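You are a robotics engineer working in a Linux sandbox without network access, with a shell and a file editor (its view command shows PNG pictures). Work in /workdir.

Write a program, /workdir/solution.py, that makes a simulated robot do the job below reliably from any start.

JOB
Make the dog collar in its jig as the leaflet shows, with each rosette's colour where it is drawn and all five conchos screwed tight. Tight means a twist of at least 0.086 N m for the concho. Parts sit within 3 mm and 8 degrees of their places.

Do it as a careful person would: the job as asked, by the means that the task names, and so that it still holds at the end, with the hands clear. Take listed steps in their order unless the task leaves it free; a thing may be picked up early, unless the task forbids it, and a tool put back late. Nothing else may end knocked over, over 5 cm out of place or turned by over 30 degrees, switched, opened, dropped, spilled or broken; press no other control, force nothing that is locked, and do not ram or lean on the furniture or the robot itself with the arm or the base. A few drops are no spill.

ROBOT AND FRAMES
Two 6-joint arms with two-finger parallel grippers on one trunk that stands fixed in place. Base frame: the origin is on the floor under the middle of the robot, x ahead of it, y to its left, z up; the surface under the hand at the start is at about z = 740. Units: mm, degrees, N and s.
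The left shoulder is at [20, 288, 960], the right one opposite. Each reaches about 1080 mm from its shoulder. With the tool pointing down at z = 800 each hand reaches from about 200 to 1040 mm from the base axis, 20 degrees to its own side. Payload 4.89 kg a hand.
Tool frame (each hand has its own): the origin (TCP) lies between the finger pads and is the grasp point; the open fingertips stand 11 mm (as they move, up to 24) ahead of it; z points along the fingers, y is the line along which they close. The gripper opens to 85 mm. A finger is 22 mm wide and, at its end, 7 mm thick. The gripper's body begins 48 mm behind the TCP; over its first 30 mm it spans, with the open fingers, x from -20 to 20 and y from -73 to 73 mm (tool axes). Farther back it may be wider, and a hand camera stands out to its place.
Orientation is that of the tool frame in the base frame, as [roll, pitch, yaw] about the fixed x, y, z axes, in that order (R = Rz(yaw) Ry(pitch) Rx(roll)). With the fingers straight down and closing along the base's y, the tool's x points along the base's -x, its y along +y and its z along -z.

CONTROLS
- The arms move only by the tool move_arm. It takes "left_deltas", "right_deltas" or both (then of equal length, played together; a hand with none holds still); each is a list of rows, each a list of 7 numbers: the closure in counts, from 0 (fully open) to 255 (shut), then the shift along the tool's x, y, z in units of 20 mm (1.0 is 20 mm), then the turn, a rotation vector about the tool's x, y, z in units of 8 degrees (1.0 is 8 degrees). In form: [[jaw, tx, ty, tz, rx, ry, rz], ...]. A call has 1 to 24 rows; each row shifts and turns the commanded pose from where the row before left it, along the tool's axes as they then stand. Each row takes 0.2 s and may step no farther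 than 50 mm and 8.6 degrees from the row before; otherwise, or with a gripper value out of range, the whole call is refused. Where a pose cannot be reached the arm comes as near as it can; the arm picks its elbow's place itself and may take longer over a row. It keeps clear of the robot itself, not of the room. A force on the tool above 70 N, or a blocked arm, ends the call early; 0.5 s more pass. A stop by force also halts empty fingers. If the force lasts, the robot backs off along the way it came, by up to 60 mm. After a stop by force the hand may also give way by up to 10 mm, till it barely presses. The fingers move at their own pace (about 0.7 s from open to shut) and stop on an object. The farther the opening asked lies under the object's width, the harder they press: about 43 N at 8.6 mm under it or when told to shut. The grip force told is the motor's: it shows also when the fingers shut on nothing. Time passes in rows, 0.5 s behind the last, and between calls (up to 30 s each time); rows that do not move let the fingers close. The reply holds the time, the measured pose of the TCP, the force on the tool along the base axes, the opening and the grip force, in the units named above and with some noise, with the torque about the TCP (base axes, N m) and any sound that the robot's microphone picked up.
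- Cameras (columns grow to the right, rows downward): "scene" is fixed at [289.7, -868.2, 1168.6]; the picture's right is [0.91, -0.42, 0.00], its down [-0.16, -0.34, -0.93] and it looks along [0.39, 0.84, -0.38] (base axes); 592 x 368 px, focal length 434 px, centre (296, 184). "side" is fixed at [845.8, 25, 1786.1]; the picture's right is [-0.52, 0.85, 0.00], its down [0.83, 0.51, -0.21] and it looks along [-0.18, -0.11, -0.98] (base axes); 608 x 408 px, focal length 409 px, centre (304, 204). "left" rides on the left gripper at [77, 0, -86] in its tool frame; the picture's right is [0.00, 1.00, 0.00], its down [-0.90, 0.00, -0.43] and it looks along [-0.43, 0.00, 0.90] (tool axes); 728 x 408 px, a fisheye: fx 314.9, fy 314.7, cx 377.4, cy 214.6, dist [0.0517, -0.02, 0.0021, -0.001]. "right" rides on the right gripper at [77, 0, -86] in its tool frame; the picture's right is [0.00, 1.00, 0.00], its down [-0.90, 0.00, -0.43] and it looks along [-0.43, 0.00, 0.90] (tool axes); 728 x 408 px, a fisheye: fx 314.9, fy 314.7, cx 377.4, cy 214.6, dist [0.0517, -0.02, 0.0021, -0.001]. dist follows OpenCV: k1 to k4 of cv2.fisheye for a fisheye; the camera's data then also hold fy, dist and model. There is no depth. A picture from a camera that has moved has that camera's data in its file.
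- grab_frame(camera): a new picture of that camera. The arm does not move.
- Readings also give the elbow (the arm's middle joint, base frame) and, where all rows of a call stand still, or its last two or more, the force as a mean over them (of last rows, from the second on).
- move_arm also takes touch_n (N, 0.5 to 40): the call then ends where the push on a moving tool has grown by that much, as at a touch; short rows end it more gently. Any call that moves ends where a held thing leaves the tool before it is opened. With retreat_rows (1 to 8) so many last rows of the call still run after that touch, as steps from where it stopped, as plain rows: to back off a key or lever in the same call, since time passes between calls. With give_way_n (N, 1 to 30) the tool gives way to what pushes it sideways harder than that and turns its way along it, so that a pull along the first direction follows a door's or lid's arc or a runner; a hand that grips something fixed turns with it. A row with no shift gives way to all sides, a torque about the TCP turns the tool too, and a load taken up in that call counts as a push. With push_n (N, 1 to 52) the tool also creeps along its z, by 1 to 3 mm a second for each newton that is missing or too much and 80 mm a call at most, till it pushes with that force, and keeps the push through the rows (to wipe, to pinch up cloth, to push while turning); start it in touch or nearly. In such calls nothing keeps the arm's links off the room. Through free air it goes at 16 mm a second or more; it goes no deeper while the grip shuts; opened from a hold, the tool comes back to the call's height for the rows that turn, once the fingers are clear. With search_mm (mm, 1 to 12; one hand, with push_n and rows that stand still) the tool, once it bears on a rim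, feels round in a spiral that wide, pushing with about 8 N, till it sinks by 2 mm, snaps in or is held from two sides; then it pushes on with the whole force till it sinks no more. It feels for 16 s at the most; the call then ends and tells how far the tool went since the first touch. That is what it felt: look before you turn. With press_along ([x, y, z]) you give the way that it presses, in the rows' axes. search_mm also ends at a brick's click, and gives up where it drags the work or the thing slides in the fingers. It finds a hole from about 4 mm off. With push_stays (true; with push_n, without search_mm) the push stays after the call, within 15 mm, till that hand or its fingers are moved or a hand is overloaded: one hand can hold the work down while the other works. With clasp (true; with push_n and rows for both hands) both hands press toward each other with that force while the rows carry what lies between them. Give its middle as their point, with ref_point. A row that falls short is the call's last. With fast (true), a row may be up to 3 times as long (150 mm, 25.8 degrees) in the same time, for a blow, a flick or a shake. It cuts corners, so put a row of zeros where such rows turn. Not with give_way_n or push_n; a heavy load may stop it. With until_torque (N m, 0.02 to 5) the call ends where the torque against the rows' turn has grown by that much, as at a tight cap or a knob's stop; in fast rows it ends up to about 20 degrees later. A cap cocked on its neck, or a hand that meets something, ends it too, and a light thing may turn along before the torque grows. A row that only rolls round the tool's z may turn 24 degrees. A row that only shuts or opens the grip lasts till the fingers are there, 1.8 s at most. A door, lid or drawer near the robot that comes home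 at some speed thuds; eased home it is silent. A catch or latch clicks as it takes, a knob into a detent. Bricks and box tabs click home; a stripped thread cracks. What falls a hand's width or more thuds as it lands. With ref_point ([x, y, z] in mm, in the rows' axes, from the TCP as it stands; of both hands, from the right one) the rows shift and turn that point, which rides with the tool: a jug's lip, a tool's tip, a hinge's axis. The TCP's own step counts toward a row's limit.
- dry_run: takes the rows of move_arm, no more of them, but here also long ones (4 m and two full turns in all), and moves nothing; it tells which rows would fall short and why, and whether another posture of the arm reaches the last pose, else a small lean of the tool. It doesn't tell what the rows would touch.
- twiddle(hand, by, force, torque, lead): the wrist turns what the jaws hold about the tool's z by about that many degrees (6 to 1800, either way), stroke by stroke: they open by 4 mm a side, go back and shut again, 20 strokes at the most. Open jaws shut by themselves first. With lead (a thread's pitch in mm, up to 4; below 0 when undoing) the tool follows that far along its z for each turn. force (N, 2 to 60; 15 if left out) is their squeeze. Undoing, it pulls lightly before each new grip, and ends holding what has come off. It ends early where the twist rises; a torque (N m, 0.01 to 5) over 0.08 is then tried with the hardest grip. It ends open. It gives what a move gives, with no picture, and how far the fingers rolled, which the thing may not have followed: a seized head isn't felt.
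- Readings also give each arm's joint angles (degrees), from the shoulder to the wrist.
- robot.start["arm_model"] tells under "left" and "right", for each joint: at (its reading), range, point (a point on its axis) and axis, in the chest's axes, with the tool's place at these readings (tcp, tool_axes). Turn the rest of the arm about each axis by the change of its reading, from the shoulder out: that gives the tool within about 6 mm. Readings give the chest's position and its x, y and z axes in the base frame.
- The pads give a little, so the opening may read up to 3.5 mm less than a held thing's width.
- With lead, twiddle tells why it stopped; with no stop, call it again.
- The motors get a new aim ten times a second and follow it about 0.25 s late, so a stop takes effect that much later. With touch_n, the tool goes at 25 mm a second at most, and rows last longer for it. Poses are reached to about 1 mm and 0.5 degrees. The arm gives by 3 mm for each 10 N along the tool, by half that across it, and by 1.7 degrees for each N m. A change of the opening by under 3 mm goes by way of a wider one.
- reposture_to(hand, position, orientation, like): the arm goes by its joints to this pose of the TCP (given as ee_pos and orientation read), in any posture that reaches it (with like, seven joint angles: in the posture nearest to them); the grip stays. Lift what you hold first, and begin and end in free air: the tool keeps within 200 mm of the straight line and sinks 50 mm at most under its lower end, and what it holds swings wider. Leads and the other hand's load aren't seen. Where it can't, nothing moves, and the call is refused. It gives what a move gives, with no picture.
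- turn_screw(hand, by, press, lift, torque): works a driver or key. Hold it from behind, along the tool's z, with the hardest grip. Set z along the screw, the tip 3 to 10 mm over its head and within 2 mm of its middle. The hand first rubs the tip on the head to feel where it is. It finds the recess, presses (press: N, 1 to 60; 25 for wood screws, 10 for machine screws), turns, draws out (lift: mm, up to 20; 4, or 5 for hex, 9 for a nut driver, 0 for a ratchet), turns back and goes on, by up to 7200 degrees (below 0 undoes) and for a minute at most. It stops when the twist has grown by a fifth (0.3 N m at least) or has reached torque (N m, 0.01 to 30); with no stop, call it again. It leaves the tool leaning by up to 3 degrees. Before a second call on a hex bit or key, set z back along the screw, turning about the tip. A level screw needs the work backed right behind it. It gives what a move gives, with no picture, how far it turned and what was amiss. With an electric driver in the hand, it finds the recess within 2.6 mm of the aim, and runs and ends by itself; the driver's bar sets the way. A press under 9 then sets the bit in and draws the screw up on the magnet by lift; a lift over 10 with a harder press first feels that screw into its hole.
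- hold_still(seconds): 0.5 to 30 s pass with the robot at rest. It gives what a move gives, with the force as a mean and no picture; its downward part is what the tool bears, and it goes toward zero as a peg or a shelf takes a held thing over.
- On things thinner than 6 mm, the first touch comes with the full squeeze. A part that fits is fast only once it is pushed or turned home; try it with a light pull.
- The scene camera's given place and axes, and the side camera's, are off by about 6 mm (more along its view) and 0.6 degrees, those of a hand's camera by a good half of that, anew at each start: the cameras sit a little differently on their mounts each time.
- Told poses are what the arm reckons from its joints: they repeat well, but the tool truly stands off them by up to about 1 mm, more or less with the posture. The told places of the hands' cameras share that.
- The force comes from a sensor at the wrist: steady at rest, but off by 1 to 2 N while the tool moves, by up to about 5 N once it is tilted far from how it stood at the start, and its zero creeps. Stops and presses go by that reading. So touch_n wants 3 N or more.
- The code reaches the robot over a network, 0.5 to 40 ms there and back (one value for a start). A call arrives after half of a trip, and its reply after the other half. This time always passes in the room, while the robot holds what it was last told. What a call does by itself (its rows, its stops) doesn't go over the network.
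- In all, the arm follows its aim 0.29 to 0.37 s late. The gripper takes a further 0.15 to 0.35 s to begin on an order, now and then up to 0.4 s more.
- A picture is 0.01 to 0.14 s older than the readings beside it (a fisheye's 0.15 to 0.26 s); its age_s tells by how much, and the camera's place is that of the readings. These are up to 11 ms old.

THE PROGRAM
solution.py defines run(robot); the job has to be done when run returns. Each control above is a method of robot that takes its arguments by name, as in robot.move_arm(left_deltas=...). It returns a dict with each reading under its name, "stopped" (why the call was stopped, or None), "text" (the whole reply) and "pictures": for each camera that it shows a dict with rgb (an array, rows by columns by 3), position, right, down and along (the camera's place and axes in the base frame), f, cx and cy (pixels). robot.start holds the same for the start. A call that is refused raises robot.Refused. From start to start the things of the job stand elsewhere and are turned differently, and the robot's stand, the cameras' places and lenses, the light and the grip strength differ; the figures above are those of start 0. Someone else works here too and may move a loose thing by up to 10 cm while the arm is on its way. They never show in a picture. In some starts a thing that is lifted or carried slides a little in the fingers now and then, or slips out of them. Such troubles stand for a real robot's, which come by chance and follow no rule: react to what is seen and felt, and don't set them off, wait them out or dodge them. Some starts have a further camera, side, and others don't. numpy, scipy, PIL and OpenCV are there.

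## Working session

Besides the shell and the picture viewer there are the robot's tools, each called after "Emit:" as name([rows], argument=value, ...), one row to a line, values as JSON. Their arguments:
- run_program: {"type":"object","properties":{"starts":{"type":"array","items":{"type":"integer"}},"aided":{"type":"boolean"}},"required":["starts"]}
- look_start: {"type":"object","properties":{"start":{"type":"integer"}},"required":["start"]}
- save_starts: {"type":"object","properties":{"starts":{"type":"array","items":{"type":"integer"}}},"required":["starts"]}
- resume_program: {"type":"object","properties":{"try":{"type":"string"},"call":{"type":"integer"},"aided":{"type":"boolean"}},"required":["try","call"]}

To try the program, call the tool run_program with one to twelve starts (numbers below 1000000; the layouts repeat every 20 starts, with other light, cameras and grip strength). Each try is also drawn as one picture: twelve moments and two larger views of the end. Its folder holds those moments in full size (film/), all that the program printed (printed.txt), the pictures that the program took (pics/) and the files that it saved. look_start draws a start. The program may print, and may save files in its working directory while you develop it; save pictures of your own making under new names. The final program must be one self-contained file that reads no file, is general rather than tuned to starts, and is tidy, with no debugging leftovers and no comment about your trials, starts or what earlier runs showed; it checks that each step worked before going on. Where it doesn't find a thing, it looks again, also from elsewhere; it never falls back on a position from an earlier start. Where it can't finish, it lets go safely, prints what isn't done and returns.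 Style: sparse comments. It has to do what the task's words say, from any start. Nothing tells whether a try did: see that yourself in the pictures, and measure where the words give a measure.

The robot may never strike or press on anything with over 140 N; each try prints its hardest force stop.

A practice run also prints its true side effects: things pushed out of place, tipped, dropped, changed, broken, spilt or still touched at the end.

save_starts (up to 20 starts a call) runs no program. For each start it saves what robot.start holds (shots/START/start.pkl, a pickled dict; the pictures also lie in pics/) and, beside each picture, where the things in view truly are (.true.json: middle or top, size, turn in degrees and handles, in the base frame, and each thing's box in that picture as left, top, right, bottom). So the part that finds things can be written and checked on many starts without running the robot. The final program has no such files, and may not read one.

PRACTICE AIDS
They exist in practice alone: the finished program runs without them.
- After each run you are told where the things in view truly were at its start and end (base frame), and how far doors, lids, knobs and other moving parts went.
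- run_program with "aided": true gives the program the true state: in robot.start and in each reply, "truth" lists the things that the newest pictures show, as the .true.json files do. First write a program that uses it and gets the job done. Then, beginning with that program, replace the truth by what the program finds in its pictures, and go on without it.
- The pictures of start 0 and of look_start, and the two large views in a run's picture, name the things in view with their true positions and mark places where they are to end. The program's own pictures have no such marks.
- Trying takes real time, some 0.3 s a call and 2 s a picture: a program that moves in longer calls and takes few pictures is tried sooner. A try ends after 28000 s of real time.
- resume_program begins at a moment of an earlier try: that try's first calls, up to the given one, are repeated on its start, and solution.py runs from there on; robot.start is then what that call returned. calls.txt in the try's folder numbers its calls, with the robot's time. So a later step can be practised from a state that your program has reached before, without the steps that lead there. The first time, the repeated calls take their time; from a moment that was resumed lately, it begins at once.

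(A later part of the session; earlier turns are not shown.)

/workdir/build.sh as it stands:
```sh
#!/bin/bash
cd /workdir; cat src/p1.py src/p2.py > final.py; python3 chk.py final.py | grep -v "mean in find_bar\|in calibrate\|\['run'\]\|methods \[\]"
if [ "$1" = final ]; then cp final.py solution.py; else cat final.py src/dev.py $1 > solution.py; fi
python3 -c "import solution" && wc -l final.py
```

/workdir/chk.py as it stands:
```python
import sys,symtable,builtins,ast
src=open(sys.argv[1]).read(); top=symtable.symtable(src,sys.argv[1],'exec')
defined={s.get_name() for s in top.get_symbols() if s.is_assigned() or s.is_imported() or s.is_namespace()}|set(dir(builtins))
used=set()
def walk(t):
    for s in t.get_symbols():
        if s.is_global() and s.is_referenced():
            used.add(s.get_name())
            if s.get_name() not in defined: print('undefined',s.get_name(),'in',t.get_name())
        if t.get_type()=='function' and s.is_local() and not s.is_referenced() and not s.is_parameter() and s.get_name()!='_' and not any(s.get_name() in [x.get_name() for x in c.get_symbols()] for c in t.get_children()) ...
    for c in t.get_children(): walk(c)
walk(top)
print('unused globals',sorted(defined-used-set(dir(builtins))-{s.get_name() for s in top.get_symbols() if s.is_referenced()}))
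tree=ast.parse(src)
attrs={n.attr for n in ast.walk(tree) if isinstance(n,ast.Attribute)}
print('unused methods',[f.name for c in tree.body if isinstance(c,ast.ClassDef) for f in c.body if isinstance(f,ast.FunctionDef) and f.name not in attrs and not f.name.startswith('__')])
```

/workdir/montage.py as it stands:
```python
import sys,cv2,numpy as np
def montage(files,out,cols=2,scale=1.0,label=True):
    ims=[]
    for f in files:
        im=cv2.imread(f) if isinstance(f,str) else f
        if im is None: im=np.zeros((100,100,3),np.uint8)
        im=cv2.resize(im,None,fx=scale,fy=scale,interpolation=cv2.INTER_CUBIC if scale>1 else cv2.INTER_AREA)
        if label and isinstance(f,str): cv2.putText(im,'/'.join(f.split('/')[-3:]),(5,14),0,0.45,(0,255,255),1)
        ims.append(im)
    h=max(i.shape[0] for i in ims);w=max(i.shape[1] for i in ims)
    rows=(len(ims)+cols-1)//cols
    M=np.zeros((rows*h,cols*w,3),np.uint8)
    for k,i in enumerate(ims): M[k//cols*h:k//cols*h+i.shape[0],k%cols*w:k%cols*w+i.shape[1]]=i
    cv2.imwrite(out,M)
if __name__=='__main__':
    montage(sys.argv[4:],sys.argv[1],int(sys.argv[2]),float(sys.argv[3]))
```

```bash
cd /workdir; head -c 29000 src/p2.py
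```

```text
# ---------------------------------------------------------------- arms

class Arm:
    """One arm with its hand camera, steered in the bench frame."""

    def __init__(self, robot, side):
        self.robot, self.side, self.sign = robot, side, 1 if side == "left" else -1
        self.bench = Pose(np.array([AHEAD, 0.0, TABLE - MAT_Z]), LEVEL)
        self.jaw, self.load, self.grey, self.stopped = 0.0, None, 0j, None
        self.spare_places = cycle([np.array([x, 35.0 * self.sign, 0]) for x in (REST_X[0] + 25, REST_X[1] - 25)])
        self.read(robot.start)
        self.resync()
        picture = robot.start["pictures"][side]
        offset = np.subtract(picture["position"], robot.start[f"{side}_ee_pos"])
        self.mount = np.r_[camera_axes(picture).inv().apply(offset), 0, 0, 0]

    def read(self, reply):
        turn = Rot.from_euler("xyz", reply[f"{self.side}_orientation"], degrees=True)
        self.pose = self.bench.inv() * Pose(np.array(reply[f"{self.side}_ee_pos"]), turn)
        self.opening = reply[f"{self.side}_opening"]
        self.twist = reply[f"{self.side}_ft_torque"][2]

    def rebase(self, frame):
        self.bench = self.bench * frame
        self.pose, self.aim = frame.inv() * self.pose, frame.inv() * self.aim

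    def resync(self):
        self.aim, self.samples = self.pose, 1

    def learn(self):
        """Rows add to a commanded pose that is not told; track it by where the hand ends up."""
        self.samples = min(self.samples + 1, 3)
        shift, turn = self.aim.inv() * self.pose
        self.aim = self.aim * Pose(shift / self.samples, Rot.from_rotvec(turn.as_rotvec() / self.samples))

    def send(self, steps, **options):
        """Play (shift, rotation vector) steps in the tool's axes. False if they were stopped."""
        rows = [[self.jaw, *map(float, np.r_[shift / 20, turn / 8])] for shift, turn in steps]
        for first in range(0, len(rows), 24):
            reply = self.robot.move_arm(**{f"{self.side}_deltas": rows[first:first + 24]}, **options)
            self.read(reply)
            self.stopped = reply["stopped"]
            if self.stopped:
                self.resync()
                return False
        return True

    def follow(self, poses, step=45.0, **options):
        steps, last = [], self.aim
        for pose in poses:
            shift, turn = last.inv() * pose
            turn = turn.as_rotvec(degrees=True)
            count = 1 + int(max(np.linalg.norm(shift) / step, np.linalg.norm(turn) / 8))
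            steps += [(Rot.from_rotvec(-turn * k / count, degrees=True).apply(shift / count), turn / count)
                      for k in range(count)]
            last = pose
        far = np.linalg.norm(last.at - self.aim.at) > 20
        if not self.send(steps, **options):
            return False
        self.aim = last
        if np.linalg.norm(self.pose.at - last.at) > 3:
            self.resync()
        elif far:
            self.learn()
        return True

    def move(self, *poses, step=45.0):
        if not self.follow(poses, step):
            raise Trouble("the move was stopped" if self.holds() or not self.load else "it slipped out")

    def travel(self, at, turn):
        """Go up, across and down."""
        start, end = (raised(point, max(point[2], CLEAR_Z)) for point in (self.aim.at, at))
        midway = down((heading(self.aim.turn) + heading(turn)) / 2)
        self.move(Pose(start, self.aim.turn), Pose(start, self.aim.turn),
                  Pose((start + end) / 2, midway), Pose(end, turn), Pose(np.array(at, float), turn))

    def rise(self, height, step=15.0):
        self.move(Pose(self.aim.at + height * UP, self.aim.turn), step=step)

    def lower(self, z, step=2.0, force=4.0):
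        """Go straight down to a height. False if something was touched first."""
        free = self.follow([Pose(raised(self.aim.at, z), self.aim.turn)], step, touch_n=force)
        if free and self.pose.at[2] > z + 5:
            raise Trouble("the arm does not reach")
        return free

    def reaches(self, pose):
        shift, turn = self.aim.inv() * pose
        row = [self.jaw, *map(float, np.r_[shift / 20, turn.as_rotvec(degrees=True) / 8])]
        return "fall short" not in self.robot.dry_run(**{f"{self.side}_deltas": [row]})["text"]

    def settle(self, pose, angle):
        """Come to a pose from above, again and again until the joints stick close to it."""
        for k in range(6):
            offset = np.array([3.0 * (-1) ** k, 3.0 * (-1) ** (k // 2), 4.0])
            self.move(Pose(pose.at + offset, pose.turn * about("xyz", (1, 1, 1.5))), pose)
            self.rest()
            if apart(self.pose.at, pose.at) < 0.35 and abs(heading(self.pose.turn) - heading(pose.turn)) < angle:
                return
            self.learn()

    def roll(self, degrees, feed=0.0, **options):
        """Turn about the tool's z, clockwise from above."""
        count = 1 + int(abs(degrees) / 24)
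        free = self.send([(UP * feed / count, UP * degrees / count)] * count, **options)
        if free:
            self.aim = self.aim * Pose(UP * feed, about("z", degrees))
        return free

    def feel_for_hole(self):
        """Search round in a spiral under light pressure. True if the held part caught."""
        self.send([(0 * UP, 0 * UP)] * 3, push_n=4, search_mm=2)
        self.resync()
        return "two sides" in str(self.stopped)

    def drag(self, shift):
        """Press lightly on what is under the fingertips and draw it along."""
        count = 1 + int(np.linalg.norm(shift) / 2)
        self.send([(self.aim.turn.inv().apply(shift) / count, 0 * UP)] * count, push_n=5)
        self.resync()

    def set_jaws(self, opening):
        self.jaw = 255 * (1 - min(opening, 85) / 85)
        self.send([(0 * UP, 0 * UP)])

    def holds(self):
        return self.load is not None and -5.5 < self.opening - self.load.width < 2.5

    def release(self):
        self.load = None
        self.set_jaws(self.opening + 10)

    def let_go(self):
        self.release()
        self.rise(max(5.0, CLEAR_Z - self.aim.at[2]))

    def rest(self):
        self.read(self.robot.hold_still(seconds=0.5))

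    def look(self):
        self.rest()
        view = View(self.robot.grab_frame(camera=self.side)["pictures"][self.side], self)
        self.grey = view.grey
        return view

    def look_down_on(self, point, yaw=0.0, height=CLEAR_Z):
        self.travel(raised(point, height) + about("z", yaw).apply([CAMERA_ARM, 0, 0]), down(yaw))
        return self.look()

    def look_aslant(self, point, yaw=0.0):
        self.travel(raised(point, CLEAR_Z), down(yaw))
        return self.look()

    def park(self):
        home = self.bench.inv() * Pose(np.array([450.0, 530.0 * self.sign, 1050.0]), down())
        if apart(self.pose.at, home.at) > 20:
            self.move(Pose(raised(self.aim.at, max(self.aim.at[2], 130)), self.aim.turn))
            self.travel(*home)


# ---------------------------------------------------------------- measuring the bench

def find_jig(arm, height):
    """Put the arm's bench frame on the jig."""
    for point in ((-100, 60), (-190, 220), (-190, -100), (20, 220), (20, -100)):
        view = arm.look_down_on(point, height=290)
        jig = find_bar(view, raised(point, JIG_Z) + [100, 0, 0], 170, Patch.between_rails, 36, 400, 0.09)
        if jig:
            view = arm.look_down_on(jig.at, heading(jig.turn), height)
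            jig = find_bar(view, jig.at, 70, Patch.between_rails, 36, 400, 0.09)
        if jig:
            arm.rebase(Pose(raised(find_post_row(view, jig), 0), jig.turn))
            arm.rebase(measure_posts(arm, 0, search=12))
            return
    raise Trouble("the jig was not found")


def feel_height(arm):
    """Touch the strap in the jig, between two posts."""
    touch = JIG_Z + fingertip(0)
    arm.set_jaws(0)
    arm.travel([0, GAPS[2] * arm.sign, CLEAR_Z], down())
    if not arm.lower(touch - 20, 3.0):
        arm.rise(4)
        if not arm.lower(touch - 20, 0.7):
            arm.rebase(Pose((arm.pose.at[2] - touch) * UP, LEVEL))
            arm.rise(30)
            return
    raise Trouble("the jig was not felt")


def calibrate(arm):
    """Find how the camera sits on the hand, from the face strap's holes."""
    arm.set_jaws(85)
    strap, views = find_strip(arm, FACE), []
    for x, z, yaw, lean in ((0, 120, 0, 0), (0, 45, 90, 0), (0, 45, 0, 25), (0, 45, -90, 0),
                            (30, 45, 0, -20), (-80, 50, 0, 0)):
        arm.travel(strap.at + [x, 0, z], down(yaw, lean))
        views.append(arm.look())
    start = state = np.concatenate([arm.mount] + [strap.along(y=y, z=1).at for y in POSTS])
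    for search in (10, 3):
        sights = [(view, k, view.pixels(at)) for view in views for k, hole in enumerate(state[6:].reshape(5, 3))
                  if (at := find_hole(view, hole, search)) is not None]

        def misfit(p):
            for view in views:
                view.place(p[:6])
            gaps = [view.pixels(p[6:].reshape(5, 3)[k]) - pixel for view, k, pixel in sights]
            return np.concatenate(gaps + [0.01 * (p - start)])

        state = least_squares(misfit, state, loss="soft_l1", f_scale=0.3).x
        gaps = abs(misfit(state)[:2 * len(sights)])
    if len(sights) < 15 or np.percentile(gaps, 85) > 0.6:
        raise Trouble("the camera could not be calibrated")
    error = HOLE_Z - np.median(state[8::3])
    arm.mount = state[:6] + np.r_[error * UP @ views[0].axes if abs(error) < 3 else 0 * UP, 0, 0, 0]


def measure_posts(arm, yaw, beside=0.0, search=5.0):
    """The pose of the row of posts, from its two ends."""
    ends = []
    for y in (POSTS[0], POSTS[-1]):
        for height in (CLEAR_Z, CLEAR_Z + 25):
            end = find_post(arm.look_down_on((beside, y), yaw, height), np.array([0, y, POST_TOP]), search)
            if end is not None:
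                ends.append(end)
                break
    if len(ends) < 2 or abs(apart(*ends) - (POSTS[-1] - POSTS[0])) > 2.5:
        raise Trouble("the posts were not seen")
    x, y, _ = ends[1] - ends[0]
    return Pose(raised(np.mean(ends, axis=0), 0), about("z", math.degrees(math.atan2(-x, y))))


def find_strip(arm, part, first=(70, 0)):
    """A strip's middle, wherever it lies."""
    for point in (first, (70, 0), (-50, 0), (30, 120), (30, -120), (140, 0), (-130, 0)):
        view = arm.look_down_on(point, height=110)
        bar = find_bar(view, raised(point, REST_Z + 3) + [40, 0, 0], 100, leather(part), part.width, part.length, 0.06)
        strip = bar and fit_strip(view, part, bar)
        if bar and not (strip and abs(strip.at[1] - point[1]) < 20 and (on_rests(strip) or in_jig(part, strip))):
            view = arm.look_down_on(bar.at, heading(bar.turn), 110)
            bar = find_bar(view, bar.at, 40, leather(part), part.width, part.length, 0.06)
            strip = bar and fit_strip(view, part, bar)
        if strip and MAT_Z - 4 < strip.at[2] < POST_TOP + 8:
            return strip
    raise Trouble(f"the {part.name} was not found")


def on_rests(strip):
    return REST_X[0] + 5 < strip.at[0] < REST_X[1] and abs(strip.at[1]) < 45 and abs(strip.at[2] - REST_Z - 1.5) < 3


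def in_jig(part, strip):
    x, y, z = strip.at
    return abs(x) < 2.5 and abs(y) < 5 and z < part.seat + part.thick / 2 + 4 and abs(heading(strip.turn)) < 1.5


def sight_post(arm, y, yaw=0.0):
    """A view from right above a post, and the post's top. The bench frame follows a shifted board."""
    guess = np.array([0, y, POST_TOP])
    for height, search in ((CLEAR_Z - 6, 4.5), (CLEAR_Z + 15, 8), (CLEAR_Z + 5, 20), (CLEAR_Z, 4.5)):
        view = arm.look_down_on(guess, yaw, height)
        top = find_post(view, guess, search)
        if top is not None and apart(top, guess) <= 4.5:
            return view, top
        if top is not None:
            arm.rebase(Pose(top - guess, LEVEL))
    raise Trouble("the post was not seen")


# ---------------------------------------------------------------- handling

def pick_up(arm, part, base, yaw, shift=0.0, margin=10.0):
    """Grip a part whose underside is at base, lift it, and return its pose in the tool frame."""
    reach = fingertip(part.width)
    tips = raised(base.at, max(base.at[2] + part.grip, ground(base.at) - 2.5))
    grips = [Pose(tips, down(yaw, lean)).along(x=shift, z=-reach) for lean in (0, -6, -12)]
    grip = next((grip for grip in grips if arm.reaches(grip)), grips[0])
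    arm.set_jaws(part.width + margin)
    above = max(base.at[2] + part.thick, POST_TOP if on_jig(tips, 30) else REST_Z) + 7
    arm.travel(raised(grip.at, above + reach), grip.turn)
    arm.lower(grip.at[2])
    if arm.pose.at[2] - fingertip(arm.opening) > base.at[2] + max(0.5 * part.thick, 2.5):
        raise Trouble(f"the fingers found no room beside the {part.name}")
    return close_on(arm, part, base)


def close_on(arm, part, pose):
    arm.set_jaws(part.width - 11)
    arm.load = part
    hold = arm.pose.inv() * pose
    if arm.holds():
        arm.rise(22)
    if not arm.holds():
        raise Trouble(f"the {part.name} is not in the fingers")
    return Pose(hold.at * [1, 0, 1], hold.turn)


def set_down(arm, place, yaw):
    """Lower what is held until it bears on something, and let go."""
    reach = fingertip(arm.load.width)
    arm.travel(place + (reach + 25) * UP, down(yaw))
    arm.lower(reach - 3, 1.5)
    arm.release()
    arm.rise(25)


def put_aside(arm):
    """Lay the held part where it can be gripped anew, and return the place."""
    strip = arm.load.rest
    place = np.array([strip, 0, REST_Z]) if strip else next(arm.spare_places)
    set_down(arm, place, -90 if strip else 0)
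    return place


def thread(arm, hold, post, sink, least):
    """Lower the held part over its post by sink, or at least by least. False if it stays on top."""
    top = Pose(raised(post.at, POST_TOP), post.turn) * hold.inv()
    arm.travel(top.at + 7 * UP, top.turn)
    arm.settle(Pose(top.at + 2.5 * UP, top.turn), 0.15 if arm.load.length else 1.0)
    arm.lower(top.at[2] - sink, 1.3)
    if top.at[2] - arm.pose.at[2] < least:
        arm.lower(top.at[2] - sink, 0.8, force=9)
    if not arm.holds():
        raise Trouble("it slipped out")
    if top.at[2] - arm.pose.at[2] < least:
        touched = max(top.at[2], arm.pose.at[2])
        caught = arm.feel_for_hole() or touched - arm.pose.at[2] > least
        # A concho may have taken the thread unfelt, and would lift the collar.
        if not caught and arm.load.name != CONCHO.name:
            arm.rise(12)
            return False
    arm.release()
    return True


def return_strip(arm, part, strip):
    """Take a fallen strip back to its rests or, where there is no room to grip it, draw it off the jig."""
    offset = np.clip(min((gap - strip.at[1] for gap in GAPS), key=abs), -56, 56)
    base, yaw = strip.along(y=offset, z=-part.thick / 2), heading(strip.turn) - 90
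    try:
        pick_up(arm, part._replace(grip=-15), base, yaw, margin=3)
    except Trouble:
        arm.let_go()
        outward = np.array([np.sign(base.at[0]), 0, 0])
        arm.set_jaws(0)
        arm.travel(raised(base.at + outward * part.width / 4, CLEAR_Z - 5), down(yaw))
        arm.lower(fingertip(0) + ground(base.at) - 2)
        arm.drag(outward * np.clip(REST_X[0] + 2 - part.width / 2 - abs(base.at[0]), 3, 46))
        arm.rise(25)
    else:
        set_down(arm, np.array([part.rest, offset, REST_Z]), -90)


def lay_strip(arm, part):
    strip = find_strip(arm, part)
    for _ in range(4):
        if not (in_jig(part, strip) or on_rests(strip)):
            return_strip(arm, part, strip)
            strip = find_strip(arm, part)
    if on_rests(strip):
        row = measure_posts(arm, -90)
        base = Pose(raised(strip.at, REST_Z), strip.turn)
        hold = Pose(pick_up(arm, part, base, heading(strip.turn) - 90).at, down(-90).inv())
        for attempt in range(3):
            if attempt:
                row = measure_posts(arm, -90, beside=24)
                arm.travel([22, 0, CLEAR_Z - 8], down(-90))
            seen = fit_held_strip(arm.look(), (arm.pose * hold).along(z=part.thick - 0.5))
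            hold = arm.pose.inv() * seen.along(z=0.5 - part.thick) if seen else hold
            if thread(arm, hold, row, POST_TOP - part.seat + part.grip - 1.5, 4):
                break
        else:
            raise Trouble(f"the {part.name} does not go over the posts")
        arm.rise(25)
        strip = find_strip(arm, part, first=(-50, 0))
    if not in_jig(part, strip):
        raise Trouble(f"the {part.name} is not in the jig")


def pick_rosette(arm, view, part, rosette, choice):
    """Grip a rosette. Its pose in the tool frame, or None if the grip is only good for putting it aside."""
    bottom = rosette.at[2] - part.thick / 2
    floor = min((PEG_Z, ground(rosette.at)), key=lambda z: abs(z - bottom))
    flat = tilt(rosette.turn) < 6 and abs(floor - bottom) < 2.5
    petal = wrap(heading(rosette.turn), 30)
    if tilt(rosette.turn) < 8:
        yaws = petal + np.arange(-75, 76, 30)
    else:
        yaws = wrap(downhill(rosette.turn), 180) + span(12, 12)
    base = Pose(raised(rosette.at, floor if flat else bottom), about("z", petal))
    grips = free_grips(view, base.at, max(base.at[2] - 3, ground(base.at)), part.width, yaws, span(9, 4.5))
    yaw, shift = grips[choice % len(grips)]
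    hold = pick_up(arm, part if flat else part._replace(grip=-6), base, yaw, shift)
    return hold if flat and abs(shift) < 5 and tilt(arm.pose.turn) > 177 else None


def place_rosette(arm, colour, hold, y):
    part = arm.load
    view, post = sight_post(arm, y, heading(hold.turn.inv()))
    held = (arm.pose * hold).along(z=part.thick / 2)
    middle, seen = held.at, fit_rosette([view], part, colour, held, 3.0)
    if seen and np.linalg.norm(seen.at - middle) < 1.5 and tilt(seen.turn) < 8:
        middle = raised((seen.at + middle) / 2, middle[2])
    elif (hole := find_hole(view, middle + UP, 4)) is None or apart(hole, middle) > 2:
        raise Trouble(f"the {part.name} has shifted in the fingers")
    hold = arm.pose.inv() * Pose(middle - part.thick / 2 * UP, LEVEL)
    if not thread(arm, hold, Pose(post, LEVEL), POST_TOP - part.seat + part.grip - 1.2, 2.5):
        raise Trouble(f"the {part.name} does not go over its post")
    arm.rise(20)


def rosette_seated(arm, part, colour, y):
    """Whether the rosette shows round its post, and nothing is felt above the post's top."""
    arm.set_jaws(0)
    view = arm.look_down_on((0, y))
    post = find_post(view, np.array([0, y, POST_TOP]), 5)
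    if post is None or not shows_rosette(view, part, colour, Pose(raised(post, part.seat + part.thick), LEVEL)):
        return False
    arm.travel(raised(post, CLEAR_Z), down())
    clear = arm.lower(POST_TOP + 2 + fingertip(0))
    arm.rise(15)
    return clear


def place_concho(arm, hold, y):
    """Set the held concho on the thread of a post, and return the post's top."""
    view, post = sight_post(arm, y)
    base = (arm.pose * hold).at
    stone = find_stone(view, base + STONE_Z * UP, 10)
    if stone and apart(stone.at, base) > 2.6:
        raise Trouble("the concho has shifted in the fingers")
    thread(arm, arm.pose.inv() * Pose(base, LEVEL), Pose(post, LEVEL), 6, 1.6)
    return post


def screw_on(arm, post, least_turn):
    """Run the concho down its thread in strokes, then tighten it."""
    grip, turned = raised(post, THREAD_Z + fingertip(CONCHO.width)), 0.0
    arm.set_jaws(30)
    arm.move(Pose(grip + 3 * UP, down(heading(arm.pose.turn))), step=10)
    for _ in range(12):
        arm.roll(heading(arm.aim.turn) - STROKE)
        arm.move(Pose(grip, down(STROKE)))
        arm.set_jaws(17.5)
        if arm.opening < 19:
            raise Trouble("there is no concho on the post")
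        free = arm.roll(2 * STROKE, 0.5, until_torque=0.07)
        turned += STROKE - heading(arm.pose.turn)
        arm.set_jaws(30)
        if not free and turned > least_turn and tighten(arm, grip):
            return
    raise Trouble("the concho does not get tight")


def concho_on_post(arm, post):
    return find_stone(arm.look_aslant(post), raised(post, CONCHO.seat + STONE_Z + 1), 4) is not None


def tighten(arm, grip):
    """Turn on in small steps with the full grip, watching the twist."""
    arm.roll(heading(arm.aim.turn) - 40)
    arm.move(Pose(grip, down(40)), step=5)
    idle = []
    for _ in range(3):
        arm.rest()
        idle.append(arm.twist)
    arm.set_jaws(0)
    twists, best = [0.0], 0.0
    while best < 2 * TIGHT and len(twists) < 15:
        arm.roll(5)
        twists.append(arm.twist - np.mean(idle))
        best = max(best, np.mean(twists[-2:]))
    arm.set_jaws(30)
    return best > 1.45 * TIGHT


def right_concho(arm, view, concho, spot):
    """Bring a concho that is not upright to a free spot, and a step nearer to upright."""
    yaw, reach = -90 * arm.sign, fingertip(CONCHO.width)
    if tilt(concho.turn) > 135:
        base = Pose(concho.at - CONCHO.thick / 2 * UP, LEVEL)
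        hold = pick_up(arm, CONCHO._replace(grip=2.2), base, *concho_grip(view, base.at, 0))
        set_down(arm, spot - down(yaw).apply(hold.at * [1, 0, 0]), yaw)
        grip = Pose(spot + 6.5 * UP, down(yaw, 35)).along(z=-reach)
        arm.move(Pose(grip.at + 15 * UP, grip.turn))
        arm.lower(grip.at[2] - 3, 1.0)
        arm.rise(0.5)
        hold = close_on(arm, CONCHO, Pose(spot + 6.5 * UP, LEVEL))
        leans = (35, -55)
    else:
        toward = wrap(downhill(concho.turn) + 180, 360)
        backward = abs(toward) > 120
        grip_yaw, leans = (wrap(toward + 180, 360), (0, 33)) if backward else (toward, (0, -50))
        rim = concho.along(z=RIM_Z - CONCHO.thick / 2).at
        shift = 0 if tilt(concho.turn) > 75 else 7 * (-1 if backward else 1)
        hold = pick_up(arm, CONCHO._replace(grip=2), Pose(rim - 7 * UP, LEVEL), grip_yaw, shift)
        hold = Pose(hold.at - 7 * UP, hold.turn)
        arm.travel(*Pose(spot + 30 * UP, down(yaw)).along(*-hold.at))
    arm.move(*(Pose(spot + 24 * UP, down(yaw, lean)).along(*-hold.at) for lean in np.linspace(*leans, 13)))
    arm.lower(arm.aim.at[2] - 22, 1.0)
    arm.release()
    arm.rise(25, 10)


def concho_grip(view, base, choice):
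    widest = 30 if base[0] > BOARD_X[1] + 20 else 90
    return free_grips(view, base, base[2], CONCHO.width, span(widest, 15), span(8, 4))[choice]


# ---------------------------------------------------------------- the job

class Job:
    def __init__(self, robot):
        self.left, self.right = Arm(robot, "left"), Arm(robot, "right")
        self.arm = self.left
        self.leads, self.pegs, self.threaded = [], [], None
        self.mounted = {colour: [] for colour in (*HUES, "silver")}
        self.steps = [("measuring with the left hand", self.measure, self.left),
                      ("measuring with the right hand", self.measure, self.right)]
        self.steps += [(f"the {part.name}", self.add_strip, part) for part in (FACE, INLAY)]
        self.steps += [(f"{part.name} {k + 1} ({colour})", self.add_rosette, part, colour, POSTS[k])
                       for part in (LARGE, SMALL) for k, colour in enumerate(PATTERN[part])]
        self.steps += [(f"concho {k + 1}", self.add_concho) for k in range(len(POSTS))]

    def use(self, side):
        """The arm on that side of the middle; the other one makes way."""
        self.arm, other = (self.left, self.right) if side >= 0 else (self.right, self.left)
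        other.park()
        return self.arm

    def measure(self, arm, attempt):
        self.use(arm.sign)
        if arm is self.right and not attempt:
            arm.rebase(arm.bench.inv() * self.left.bench)
        else:
            arm.rebase(arm.bench.inv() * Pose(np.array([AHEAD, 0.0, TABLE - MAT_Z]), LEVEL))
            find_jig(arm, 130 + 12 * attempt)
        feel_height(arm)
        calibrate(arm)
        arm.rebase(measure_posts(arm, 0, search=12))

    def add_strip(self, part, attempt):
        arm = self.use(1)
        if attempt in (2, 5):
            before = arm.bench
            find_jig(arm, 130)
            self.right.rebase(before.inv() * arm.bench)
        lay_strip(arm, part)

    def survey(self, spot, stations):
        """Leads from views over both halves of the bench, the best of each place."""
        leads = []
        for side in (self.arm.sign, -self.arm.sign):
            arm = self.use(side)
            for x, y in stations:
                view = arm.look_down_on((x, side * y), height=185)
                leads += [lead for lead in spot(view) if not self.is_known(view, lead)]
        self.leads = []
        for lead in sorted(leads, key=lambda lead: -lead.score):
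            if all(apart(lead.at, other.at) > 18 or other.colour != lead.colour for other in self.leads):
                self.leads.append(lead)

    def is_known(self, view, lead):
        """Whether a lead is only a part that is in the collar already, or an empty peg."""
        at = view.onto(lead.at, (lead.part.seat + lead.part.thick) * UP)
        return (any(apart(at, (0, y)) < 10 for y in self.mounted[lead.colour])
                or lead.part is CONCHO and any(apart(lead.at, peg) < 10 for peg in self.pegs))

    def candidates(self, part, colour, spot, rounds):
        """Leads of a kind, surveying again and farther afield whenever they run out."""
        def urgency(lead):
            in_the_way = on_jig(lead.at, 10) or between_rests(lead.at)
            return in_the_way, lead.score > 0.75, lead.at[1] * self.arm.sign >= 0, lead.score

        for stations in (None, *rounds):
            if stations:
                self.survey(spot, stations)
            while leads := [lead for lead in self.leads if (lead.part, lead.colour) == (part, colour)]:
                best = max(leads, key=urgency)
                self.leads = [lead for lead in self.leads if lead is not best]
                yield self.use(best.at[1]), best.at

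    def add_rosette(self, part, colour, y, attempt):
        if not (attempt and rosette_seated(self.arm, part, colour, y)):
            hold = self.fetch_rosette(part, colour, attempt)
            place_rosette(self.arm, colour, hold, y)
            if not rosette_seated(self.arm, part, colour, y):
                raise Trouble(f"the {part.name} is not on its post")
        self.mounted[colour].append(y)

    def fetch_rosette(self, part, colour, attempt):
        rounds = (NEAR_STATIONS, FAR_STATIONS) if attempt else (PEG_STATIONS, NEAR_STATIONS, FAR_STATIONS)
        for arm, lead in self.candidates(part, colour, spot_rosettes, rounds):
            for _ in range(3):
                arm.set_jaws(part.width + 10)
                views = [arm.look_down_on(lead), arm.look_aslant(lead)]
                rosette = locate_rosette(views, part, colour, lead)
                if not rosette or any(apart(rosette.at, (0, y)) < 3 for y in self.mounted[colour]):
                    break
                if abs(rosette.at[2] - part.thick / 2 - PEG_Z) < 2.5 and tilt(rosette.turn) < 6:
                    self.pegs.append(rosette.at)
                if hold := pick_rosette(arm, views[0], part, rosette, attempt // 2):
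                    return hold
                lead = put_aside(arm)
        raise Trouble(f"no {colour} {part.name} was found")

    def add_concho(self, attempt):
        if self.threaded and concho_on_post(self.arm, self.threaded[1]):
            y, post = self.threaded
            screw_on(self.arm, post, 0)
        else:
            self.threaded = None
            hold = self.fetch_concho(attempt)
            y = max((y for y in POSTS if y not in self.mounted["silver"]), key=lambda y: y * self.arm.sign)
            post = place_concho(self.arm, hold, y)
            self.threaded = (y, post)
            screw_on(self.arm, post, SEATING_TURN)
        if not concho_on_post(self.arm, post):
            raise Trouble("the concho is not on its post")
        self.mounted["silver"].append(y)
        self.threaded = None

    def fetch_concho(self, attempt):
        for arm, lead in self.candidates(CONCHO, "silver", spot_conchos, (NEAR_STATIONS, FAR_STATIONS)):
            for _ in range(5):
                arm.set_jaws(CONCHO.width + 10)
                above = -120 * arm.sign if lead[0] > BOARD_X[1] - 10 else 0
                views = [arm.look_down_on(lead, above), arm.look_aslant(lead, -50 * arm.sign),
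                         arm.look_aslant(lead, 25 * arm.sign)]
                concho = fit_concho(views, lead)
                if not concho or any(apart(concho.at, (0, y)) < 18 for y in self.mounted["silver"]):
                    break
                if tilt(concho.turn) > 1:
                    spot = self.free_spot()
                    right_concho(arm, views[0], concho, spot)
                else:
                    bottom = concho.at[2] - CONCHO.thick / 2
                    base = raised(concho.at, ground(concho.at) if abs(bottom - ground(concho.at)) < 4 else bottom)
                    hold =
```

```bash
cd /workdir; tail -c +29001 src/p2.py
```

```text
 pick_up(arm, CONCHO, Pose(base, LEVEL), *concho_grip(views[0], base, attempt // 2))
                    if tilt(arm.pose.turn) > 177:
                        return hold
                    spot = put_aside(arm)
                lead = spot + STONE_Z * UP
        raise Trouble("no loose concho was found")

    def free_spot(self):
        spots = [np.array([x, y * self.arm.sign, 0.0]) for x in (95, 145) for y in (190, 140)]
        return max(spots, key=lambda spot: min([70] + [apart(spot, lead.at) for lead in self.leads]))

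    def clear_hand(self):
        if self.arm.holds():
            put_aside(self.arm)
        self.arm.let_go()

    def work(self):
        while self.steps:
            name, step, *arguments = self.steps[0]
            for attempt in range(8):
                try:
                    step(*arguments, attempt)
                    break
                except Trouble as trouble:
                    print(f"{name}: {trouble}")
                    with suppress(Trouble):
                        self.clear_hand()
                    self.leads = []
            else:
                return
            self.steps.pop(0)


def run(robot):
    job = Job(robot)
    try:
        job.work()
    except robot.Refused as refusal:
        print(f"The robot refused a call: {refusal}")
    for finish in (job.clear_hand, job.arm.park):
        with suppress(Trouble, robot.Refused):
            finish()
    print("Not done: " + ", ".join(step[0] for step in job.steps) if job.steps else "The collar is made.")
```

```bash
cd /workdir; cat src/dev.py; cat f_strip.py; cat f_ros.py; cat lv.sh; cat rh.py | head -60; ls runs | tail -30
```

```text
# ======== dev wrapper
import sys, pickle, builtins, traceback, functools
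np.set_printoptions(precision=1, suppress=True, linewidth=200)
_log = None; _rec = []; _clock = [0.0]; _notes = []
def _w(*a):
    builtins.print('%6.1f' % _clock[0], *a, file=_log, flush=True)
def print(*a):
    _w('PRINT', *a); _notes.append('%d %s' % (_clock[0], ' '.join(map(str, a))))
def _s(x):
    if isinstance(x, Pose):
        t = x.turn if x.turn.apply(UP)[2] > -0.2 else x.turn * down().inv()
        return 'P(%s h%.2f t%.1f)' % (np.round(np.array(x.at, float), 2).tolist(), heading(t), tilt(t))
    if isinstance(x, Part): return x.name
    if isinstance(x, Spot): return 'Spot(%s w%.1f)' % (x.at, x.width)
    if isinstance(x, View): return 'V%d' % x.n
    if isinstance(x, Arm): return x.side
    if isinstance(x, Lead): return 'L(%s %.2f %s)' % (x.at[:2].round().tolist(), x.score, x.part.name[0] + x.colour[0])
    if isinstance(x, (list, tuple)): return '[' + ' '.join(map(_s, x[:14])) + ']'
    if isinstance(x, float): return '%.2f' % x
    if isinstance(x, Rot): return 'R'
    if callable(x) or isinstance(x, Job): return '.'
    return str(x)
def _trace(f, name=None, pre=False):
    @functools.wraps(f)
    def g(*a, **k):
        if pre: _w('>', name or f.__name__, _s(a))
        r = f(*a, **k)
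        _w(name or f.__name__, _s(a), '->', _s(r)); return r
    return g
for _n in 'find_bar fit_strip fit_held_strip find_post find_post_row locate_rosette rosette_seated pick_rosette put_aside return_strip fit_concho measure_posts pick_up thread tighten concho_on_post right_concho place_concho'.split():
    globals()[_n] = _trace(globals()[_n])
for _n in 'measure add_strip add_rosette add_concho'.split():
    setattr(Job, _n, _trace(getattr(Job, _n), pre=True))
def _after(cls, n, fn):
    f = getattr(cls, n) if cls else globals()[n]
    def g(*a, **k):
        r = f(*a, **k); fn(r, *a, **k); return r
    setattr(cls, n, g) if cls else globals().__setitem__(n, g)
def _look(v, arm):
    v.n = len(_rec)
    _rec.append(dict(side=arm.side, bench=(arm.bench.at, arm.bench.turn.as_quat()), pose=(arm.pose.at, arm.pose.turn.as_quat()), opening=arm.opening, mount=arm.mount, grey=arm.grey, t=_clock[0], pic=_pic[0], by=[f.name for f in traceback.extract_stack()[-6:-2]]))
_after(Arm, 'look', _look)
_after(Job, 'survey', lambda r, j, *a: _w('leads', _s(j.leads)))
_after(Arm, 'lower', lambda r, a, z, *b, **k: _w('  lower', r, '%.1f' % z, _s(a.pose), a.opening))
_after(Arm, 'settle', lambda r, a, p, *b: _w('  settle', a.pose.at - p.at, '%.2f' % (heading(a.pose.turn) - heading(p.turn))))
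_after(Arm, 'feel_for_hole', lambda r, a: (_w('  SEARCH', _s(a.pose)), _notes.append('%d search' % _clock[0])))
_after(Arm, 'roll', lambda r, a, d, *b, **k: (k or d == 5) and _w('  roll', r, '%.0f' % heading(a.pose.turn), a.twist, a.opening))
_after(None, 'calibrate', lambda r, a: _w('mount', np.round(a.mount, 2).tolist(), _s(a.bench)))
_after(None, 'close_on', lambda r, a, *b: _w('  closed', a.opening))
_pic = [None]; _known = {}
def _truth(T):
    out = []
    for t in (T['things'] if isinstance(T, dict) else T):
        if 'centre' not in t: continue
        c = np.array(t['centre']); old = _known.setdefault(t['name'], [])
        k = min(range(len(old)), key=lambda i: np.linalg.norm(old[i][0] - c), default=None)
        if k is not None and np.linalg.norm(old[k][0] - c) < 9:
            o = old[k]
            if np.linalg.norm(o[0] - c) < 1.5 and (abs(o[1] - t.get('yaw', 0)) < 3 or t['name'] == 'concho') and abs(o[2] - t.get('tilt', 0)) < 3: continue
            del old[k]
        old.append((c, t.get('yaw', 0), t.get('tilt', 0)))
        out.append('%s%s y%d t%d' % (t['name'][:5], (c - _org[0]).round().astype(int).tolist(), t.get('yaw', 0), t.get('tilt', 0)))
    if out: _w('TRUTH', ' '.join(out).replace(', ', ','))
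_org = [np.zeros(3)]
class _Spy:
    def __init__(s, r): s.r = r; s.start = r.start; s.Refused = r.Refused; s.n = 0
    def __getattr__(s, name):
        def g(**k):
            r = getattr(s.r, name)(**k); s.n += 1
            _clock[0] = r.get('clock', _clock[0])
            if name == 'grab_frame':
                p = dict(r['pictures'][k['camera']]); p['rgb'] = cv2.imencode('.jpg', p['rgb'], [cv2.IMWRITE_JPEG_QUALITY, 97, cv2.IMWRITE_JPEG_SAMPLING_FACTOR, cv2.IMWRITE_JPEG_SAMPLING_FACTOR_444])[1]; _pic[0] = p
            if r.get('truth') and name == 'grab_frame': _truth(r['truth'])
            extra = [l[:230] for l in r.get('text', '').split('\n') if not l.startswith(('left', 'right', 'chest', 'clock')) and 'as much as was asked' not in l and 'torque grew' not in l]
            if extra and name != 'grab_frame': _w('    TEXT', s.n, extra)
            if name == 'move_arm' and 'left the tool' in str(r['stopped']):
                side = 'left' if 'left_deltas' in k else 'right'
                _w('SLIP', len(k[side + '_deltas']), np.array(r[side + '_ee_pos']) - _org[0], r[side + '_opening'], [f.name for f in traceback.extract_stack()[-9:-1] if f.name != 'g'])
            return r
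        return g
_run = run
def run(robot):
    global _log
    _log = open('log.txt', 'w')
    T = robot.start.get('truth') or []
    for t in (T['things'] if isinstance(T, dict) else T):
        if t['name'] == 'face strap': _org[0] = np.array(t['centre']) - [85, 0, 12]
    try:
        spy = _Spy(robot); _faults(spy); _run(spy)
    except Exception:
        _notes.append(traceback.format_exc()[-700:]); _w(traceback.format_exc())
    pickle.dump(_rec, open('rec.pkl', 'wb'))
    builtins.print(' | '.join(_notes)[-900:])
def _faults(spy): pass
_fr = fit_rosette
def fit_rosette(views, part, colour, pose, stiffness=0.0):
    r = _fr(views, part, colour, pose, stiffness)
    if stiffness: _w('fit_rosette', _s([views, part, colour, pose, stiffness]), '->', _s(r))
    return r
_after(Arm, 'drag', lambda r, a, s: _w('  DRAG', s, _s(a.pose)))
_after(Arm, 'reaches', lambda r, a, p: r or _w('  NOREACH', _s(p)))


def _faults(spy):
    import random
    rng = random.Random(int(abs(spy.start['left_ee_pos'][0]) * 10) + SEED)
    left = dict(DROPS); armed = [False]
    send = Arm.send
    def faulty(self, steps, **options):
        part = self.load
        long = sum(np.linalg.norm(s[0]) for s in steps) > 30
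        if part and not options and long and left.get(part.name, 0) and _stepno[0] not in _hit and rng.random() < (0.5 if part.length else 0.45):
            left[part.name] -= 1; _hit.add(_stepno[0])
            moving = [k for k, s in enumerate(steps) if np.linalg.norm(s[0]) > 1]
            k = rng.choice(moving)
            rows = [[self.jaw if i < k - 1 else 255 * (1 - (part.width + 8) / 85), *map(float, np.r_[s / 20, t / 8])] for i, (s, t) in enumerate(steps[:k + 3])]
            self.robot.move_arm(**{self.side + '_deltas': rows[-24:]})
            self.jaw = rows[-1][0]
            send(self, [(0 * UP, 0 * UP)]); self.resync()
            _w('FAULT drop', part.name, _s(self.pose))
            return False
        return send(self, steps, **options)
    Arm.send = faulty
    work = Job.work
    def every(self):
        todo = self.steps[:LAST]
        for k, step in enumerate(todo):
            _stepno[0] = k; self.steps = [step]; work(self)
            if self.steps:
                print('FAILED', step[0])
                if k < 4: break
                if step[2:]: self.mounted[step[3]].append(999)
    Job.work = every
_stepno = [0]; _hit = set()
SEED = 2; LAST = 4
DROPS = {'face strap': 1, 'inlay strip': 1}


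def _faults(spy):
    import random
    rng = random.Random(int(abs(spy.start['left_ee_pos'][0]) * 10) + SEED)
    left = dict(DROPS); armed = [False]
    send = Arm.send
    def faulty(self, steps, **options):
        part = self.load
        long = sum(np.linalg.norm(s[0]) for s in steps) > 30
        if part and not options and long and left.get(part.name, 0) and _stepno[0] not in _hit and rng.random() < (0.5 if part.length else 0.45):
            left[part.name] -= 1; _hit.add(_stepno[0])
            moving = [k for k, s in enumerate(steps) if np.linalg.norm(s[0]) > 1]
            k = rng.choice(moving)
            rows = [[self.jaw if i < k - 1 else 255 * (1 - (part.width + 8) / 85), *map(float, np.r_[s / 20, t / 8])] for i, (s, t) in enumerate(steps[:k + 3])]
            self.robot.move_arm(**{self.side + '_deltas': rows[-24:]})
            self.jaw = rows[-1][0]
            send(self, [(0 * UP, 0 * UP)]); self.resync()
            _w('FAULT drop', part.name, _s(self.pose))
            return False
        return send(self, steps, **options)
    Arm.send = faulty
    work = Job.work
    def every(self):
        todo = self.steps[:LAST]
        for k, step in enumerate(todo):
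            _stepno[0] = k; self.steps = [step]; work(self)
            if self.steps:
                print('FAILED', step[0])
                if k < 4: break
                if step[2:]: self.mounted[step[3]].append(999)
    Job.work = every
_stepno = [0]; _hit = set()
SEED = 2; LAST = 19
DROPS = {'large rosette': 3, 'small rosette': 4, 'concho': 2}
#!/bin/bash
# run from to [grep-pattern]
awk -v a=$2 -v b=$3 '$1>=a && $1<=b' runs/$1/log.txt | grep -E "${4:-.}" | sed -E 's/\[V/V/; s/\] ->/ ->/; s/  +/ /g; s/ h-?0.00 t0.0//g; s/ rosette//g; s/(\.[0-9])[0-9]/\1/g' | cut -c1-${5:-190}
import sys; sys.path.insert(0,'src')
import pickle,functools,numpy as np,cv2
from p1 import *
from montage import montage
from th import M,pic,stat
np.set_printoptions(precision=2,suppress=True,linewidth=200)
@functools.lru_cache(2)
def R(run): return pickle.load(open(f'runs/{run}/rec.pkl','rb'))
class FA: pass
def V(run,n):
    e=R(run)[n]; a=FA()
    a.bench=Pose(e['bench'][0],Rot.from_quat(e['bench'][1])); a.pose=Pose(e['pose'][0],Rot.from_quat(e['pose'][1]))
    a.opening=e['opening']; a.mount=e['mount']; a.grey=e['grey']
    p=dict(e['pic']); p['rgb']=cv2.imdecode(p['rgb'],1)
    v=View(p,a); v.e=e; v.n=n; v.arm=a
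    return v
016_start13
016_start5
016_start6
016_start7
016_start9
017_start102
017_start105
017_start106
017_start107
017_start109
017_start111
017_start113
017_start114
017_start115
017_start116
017_start117
017_start119
018_start117
019_start106
019_start107
019_start117
019_start120
019_start121
019_start123
019_start124
019_start128
019_start130
019_start132
019_start135
019_start139
```

```bash
cd /workdir; ./build.sh f_strip.py
```

```text
unused local profiles in fit_strip
unused local widened in find_post_row
1265 final.py
```

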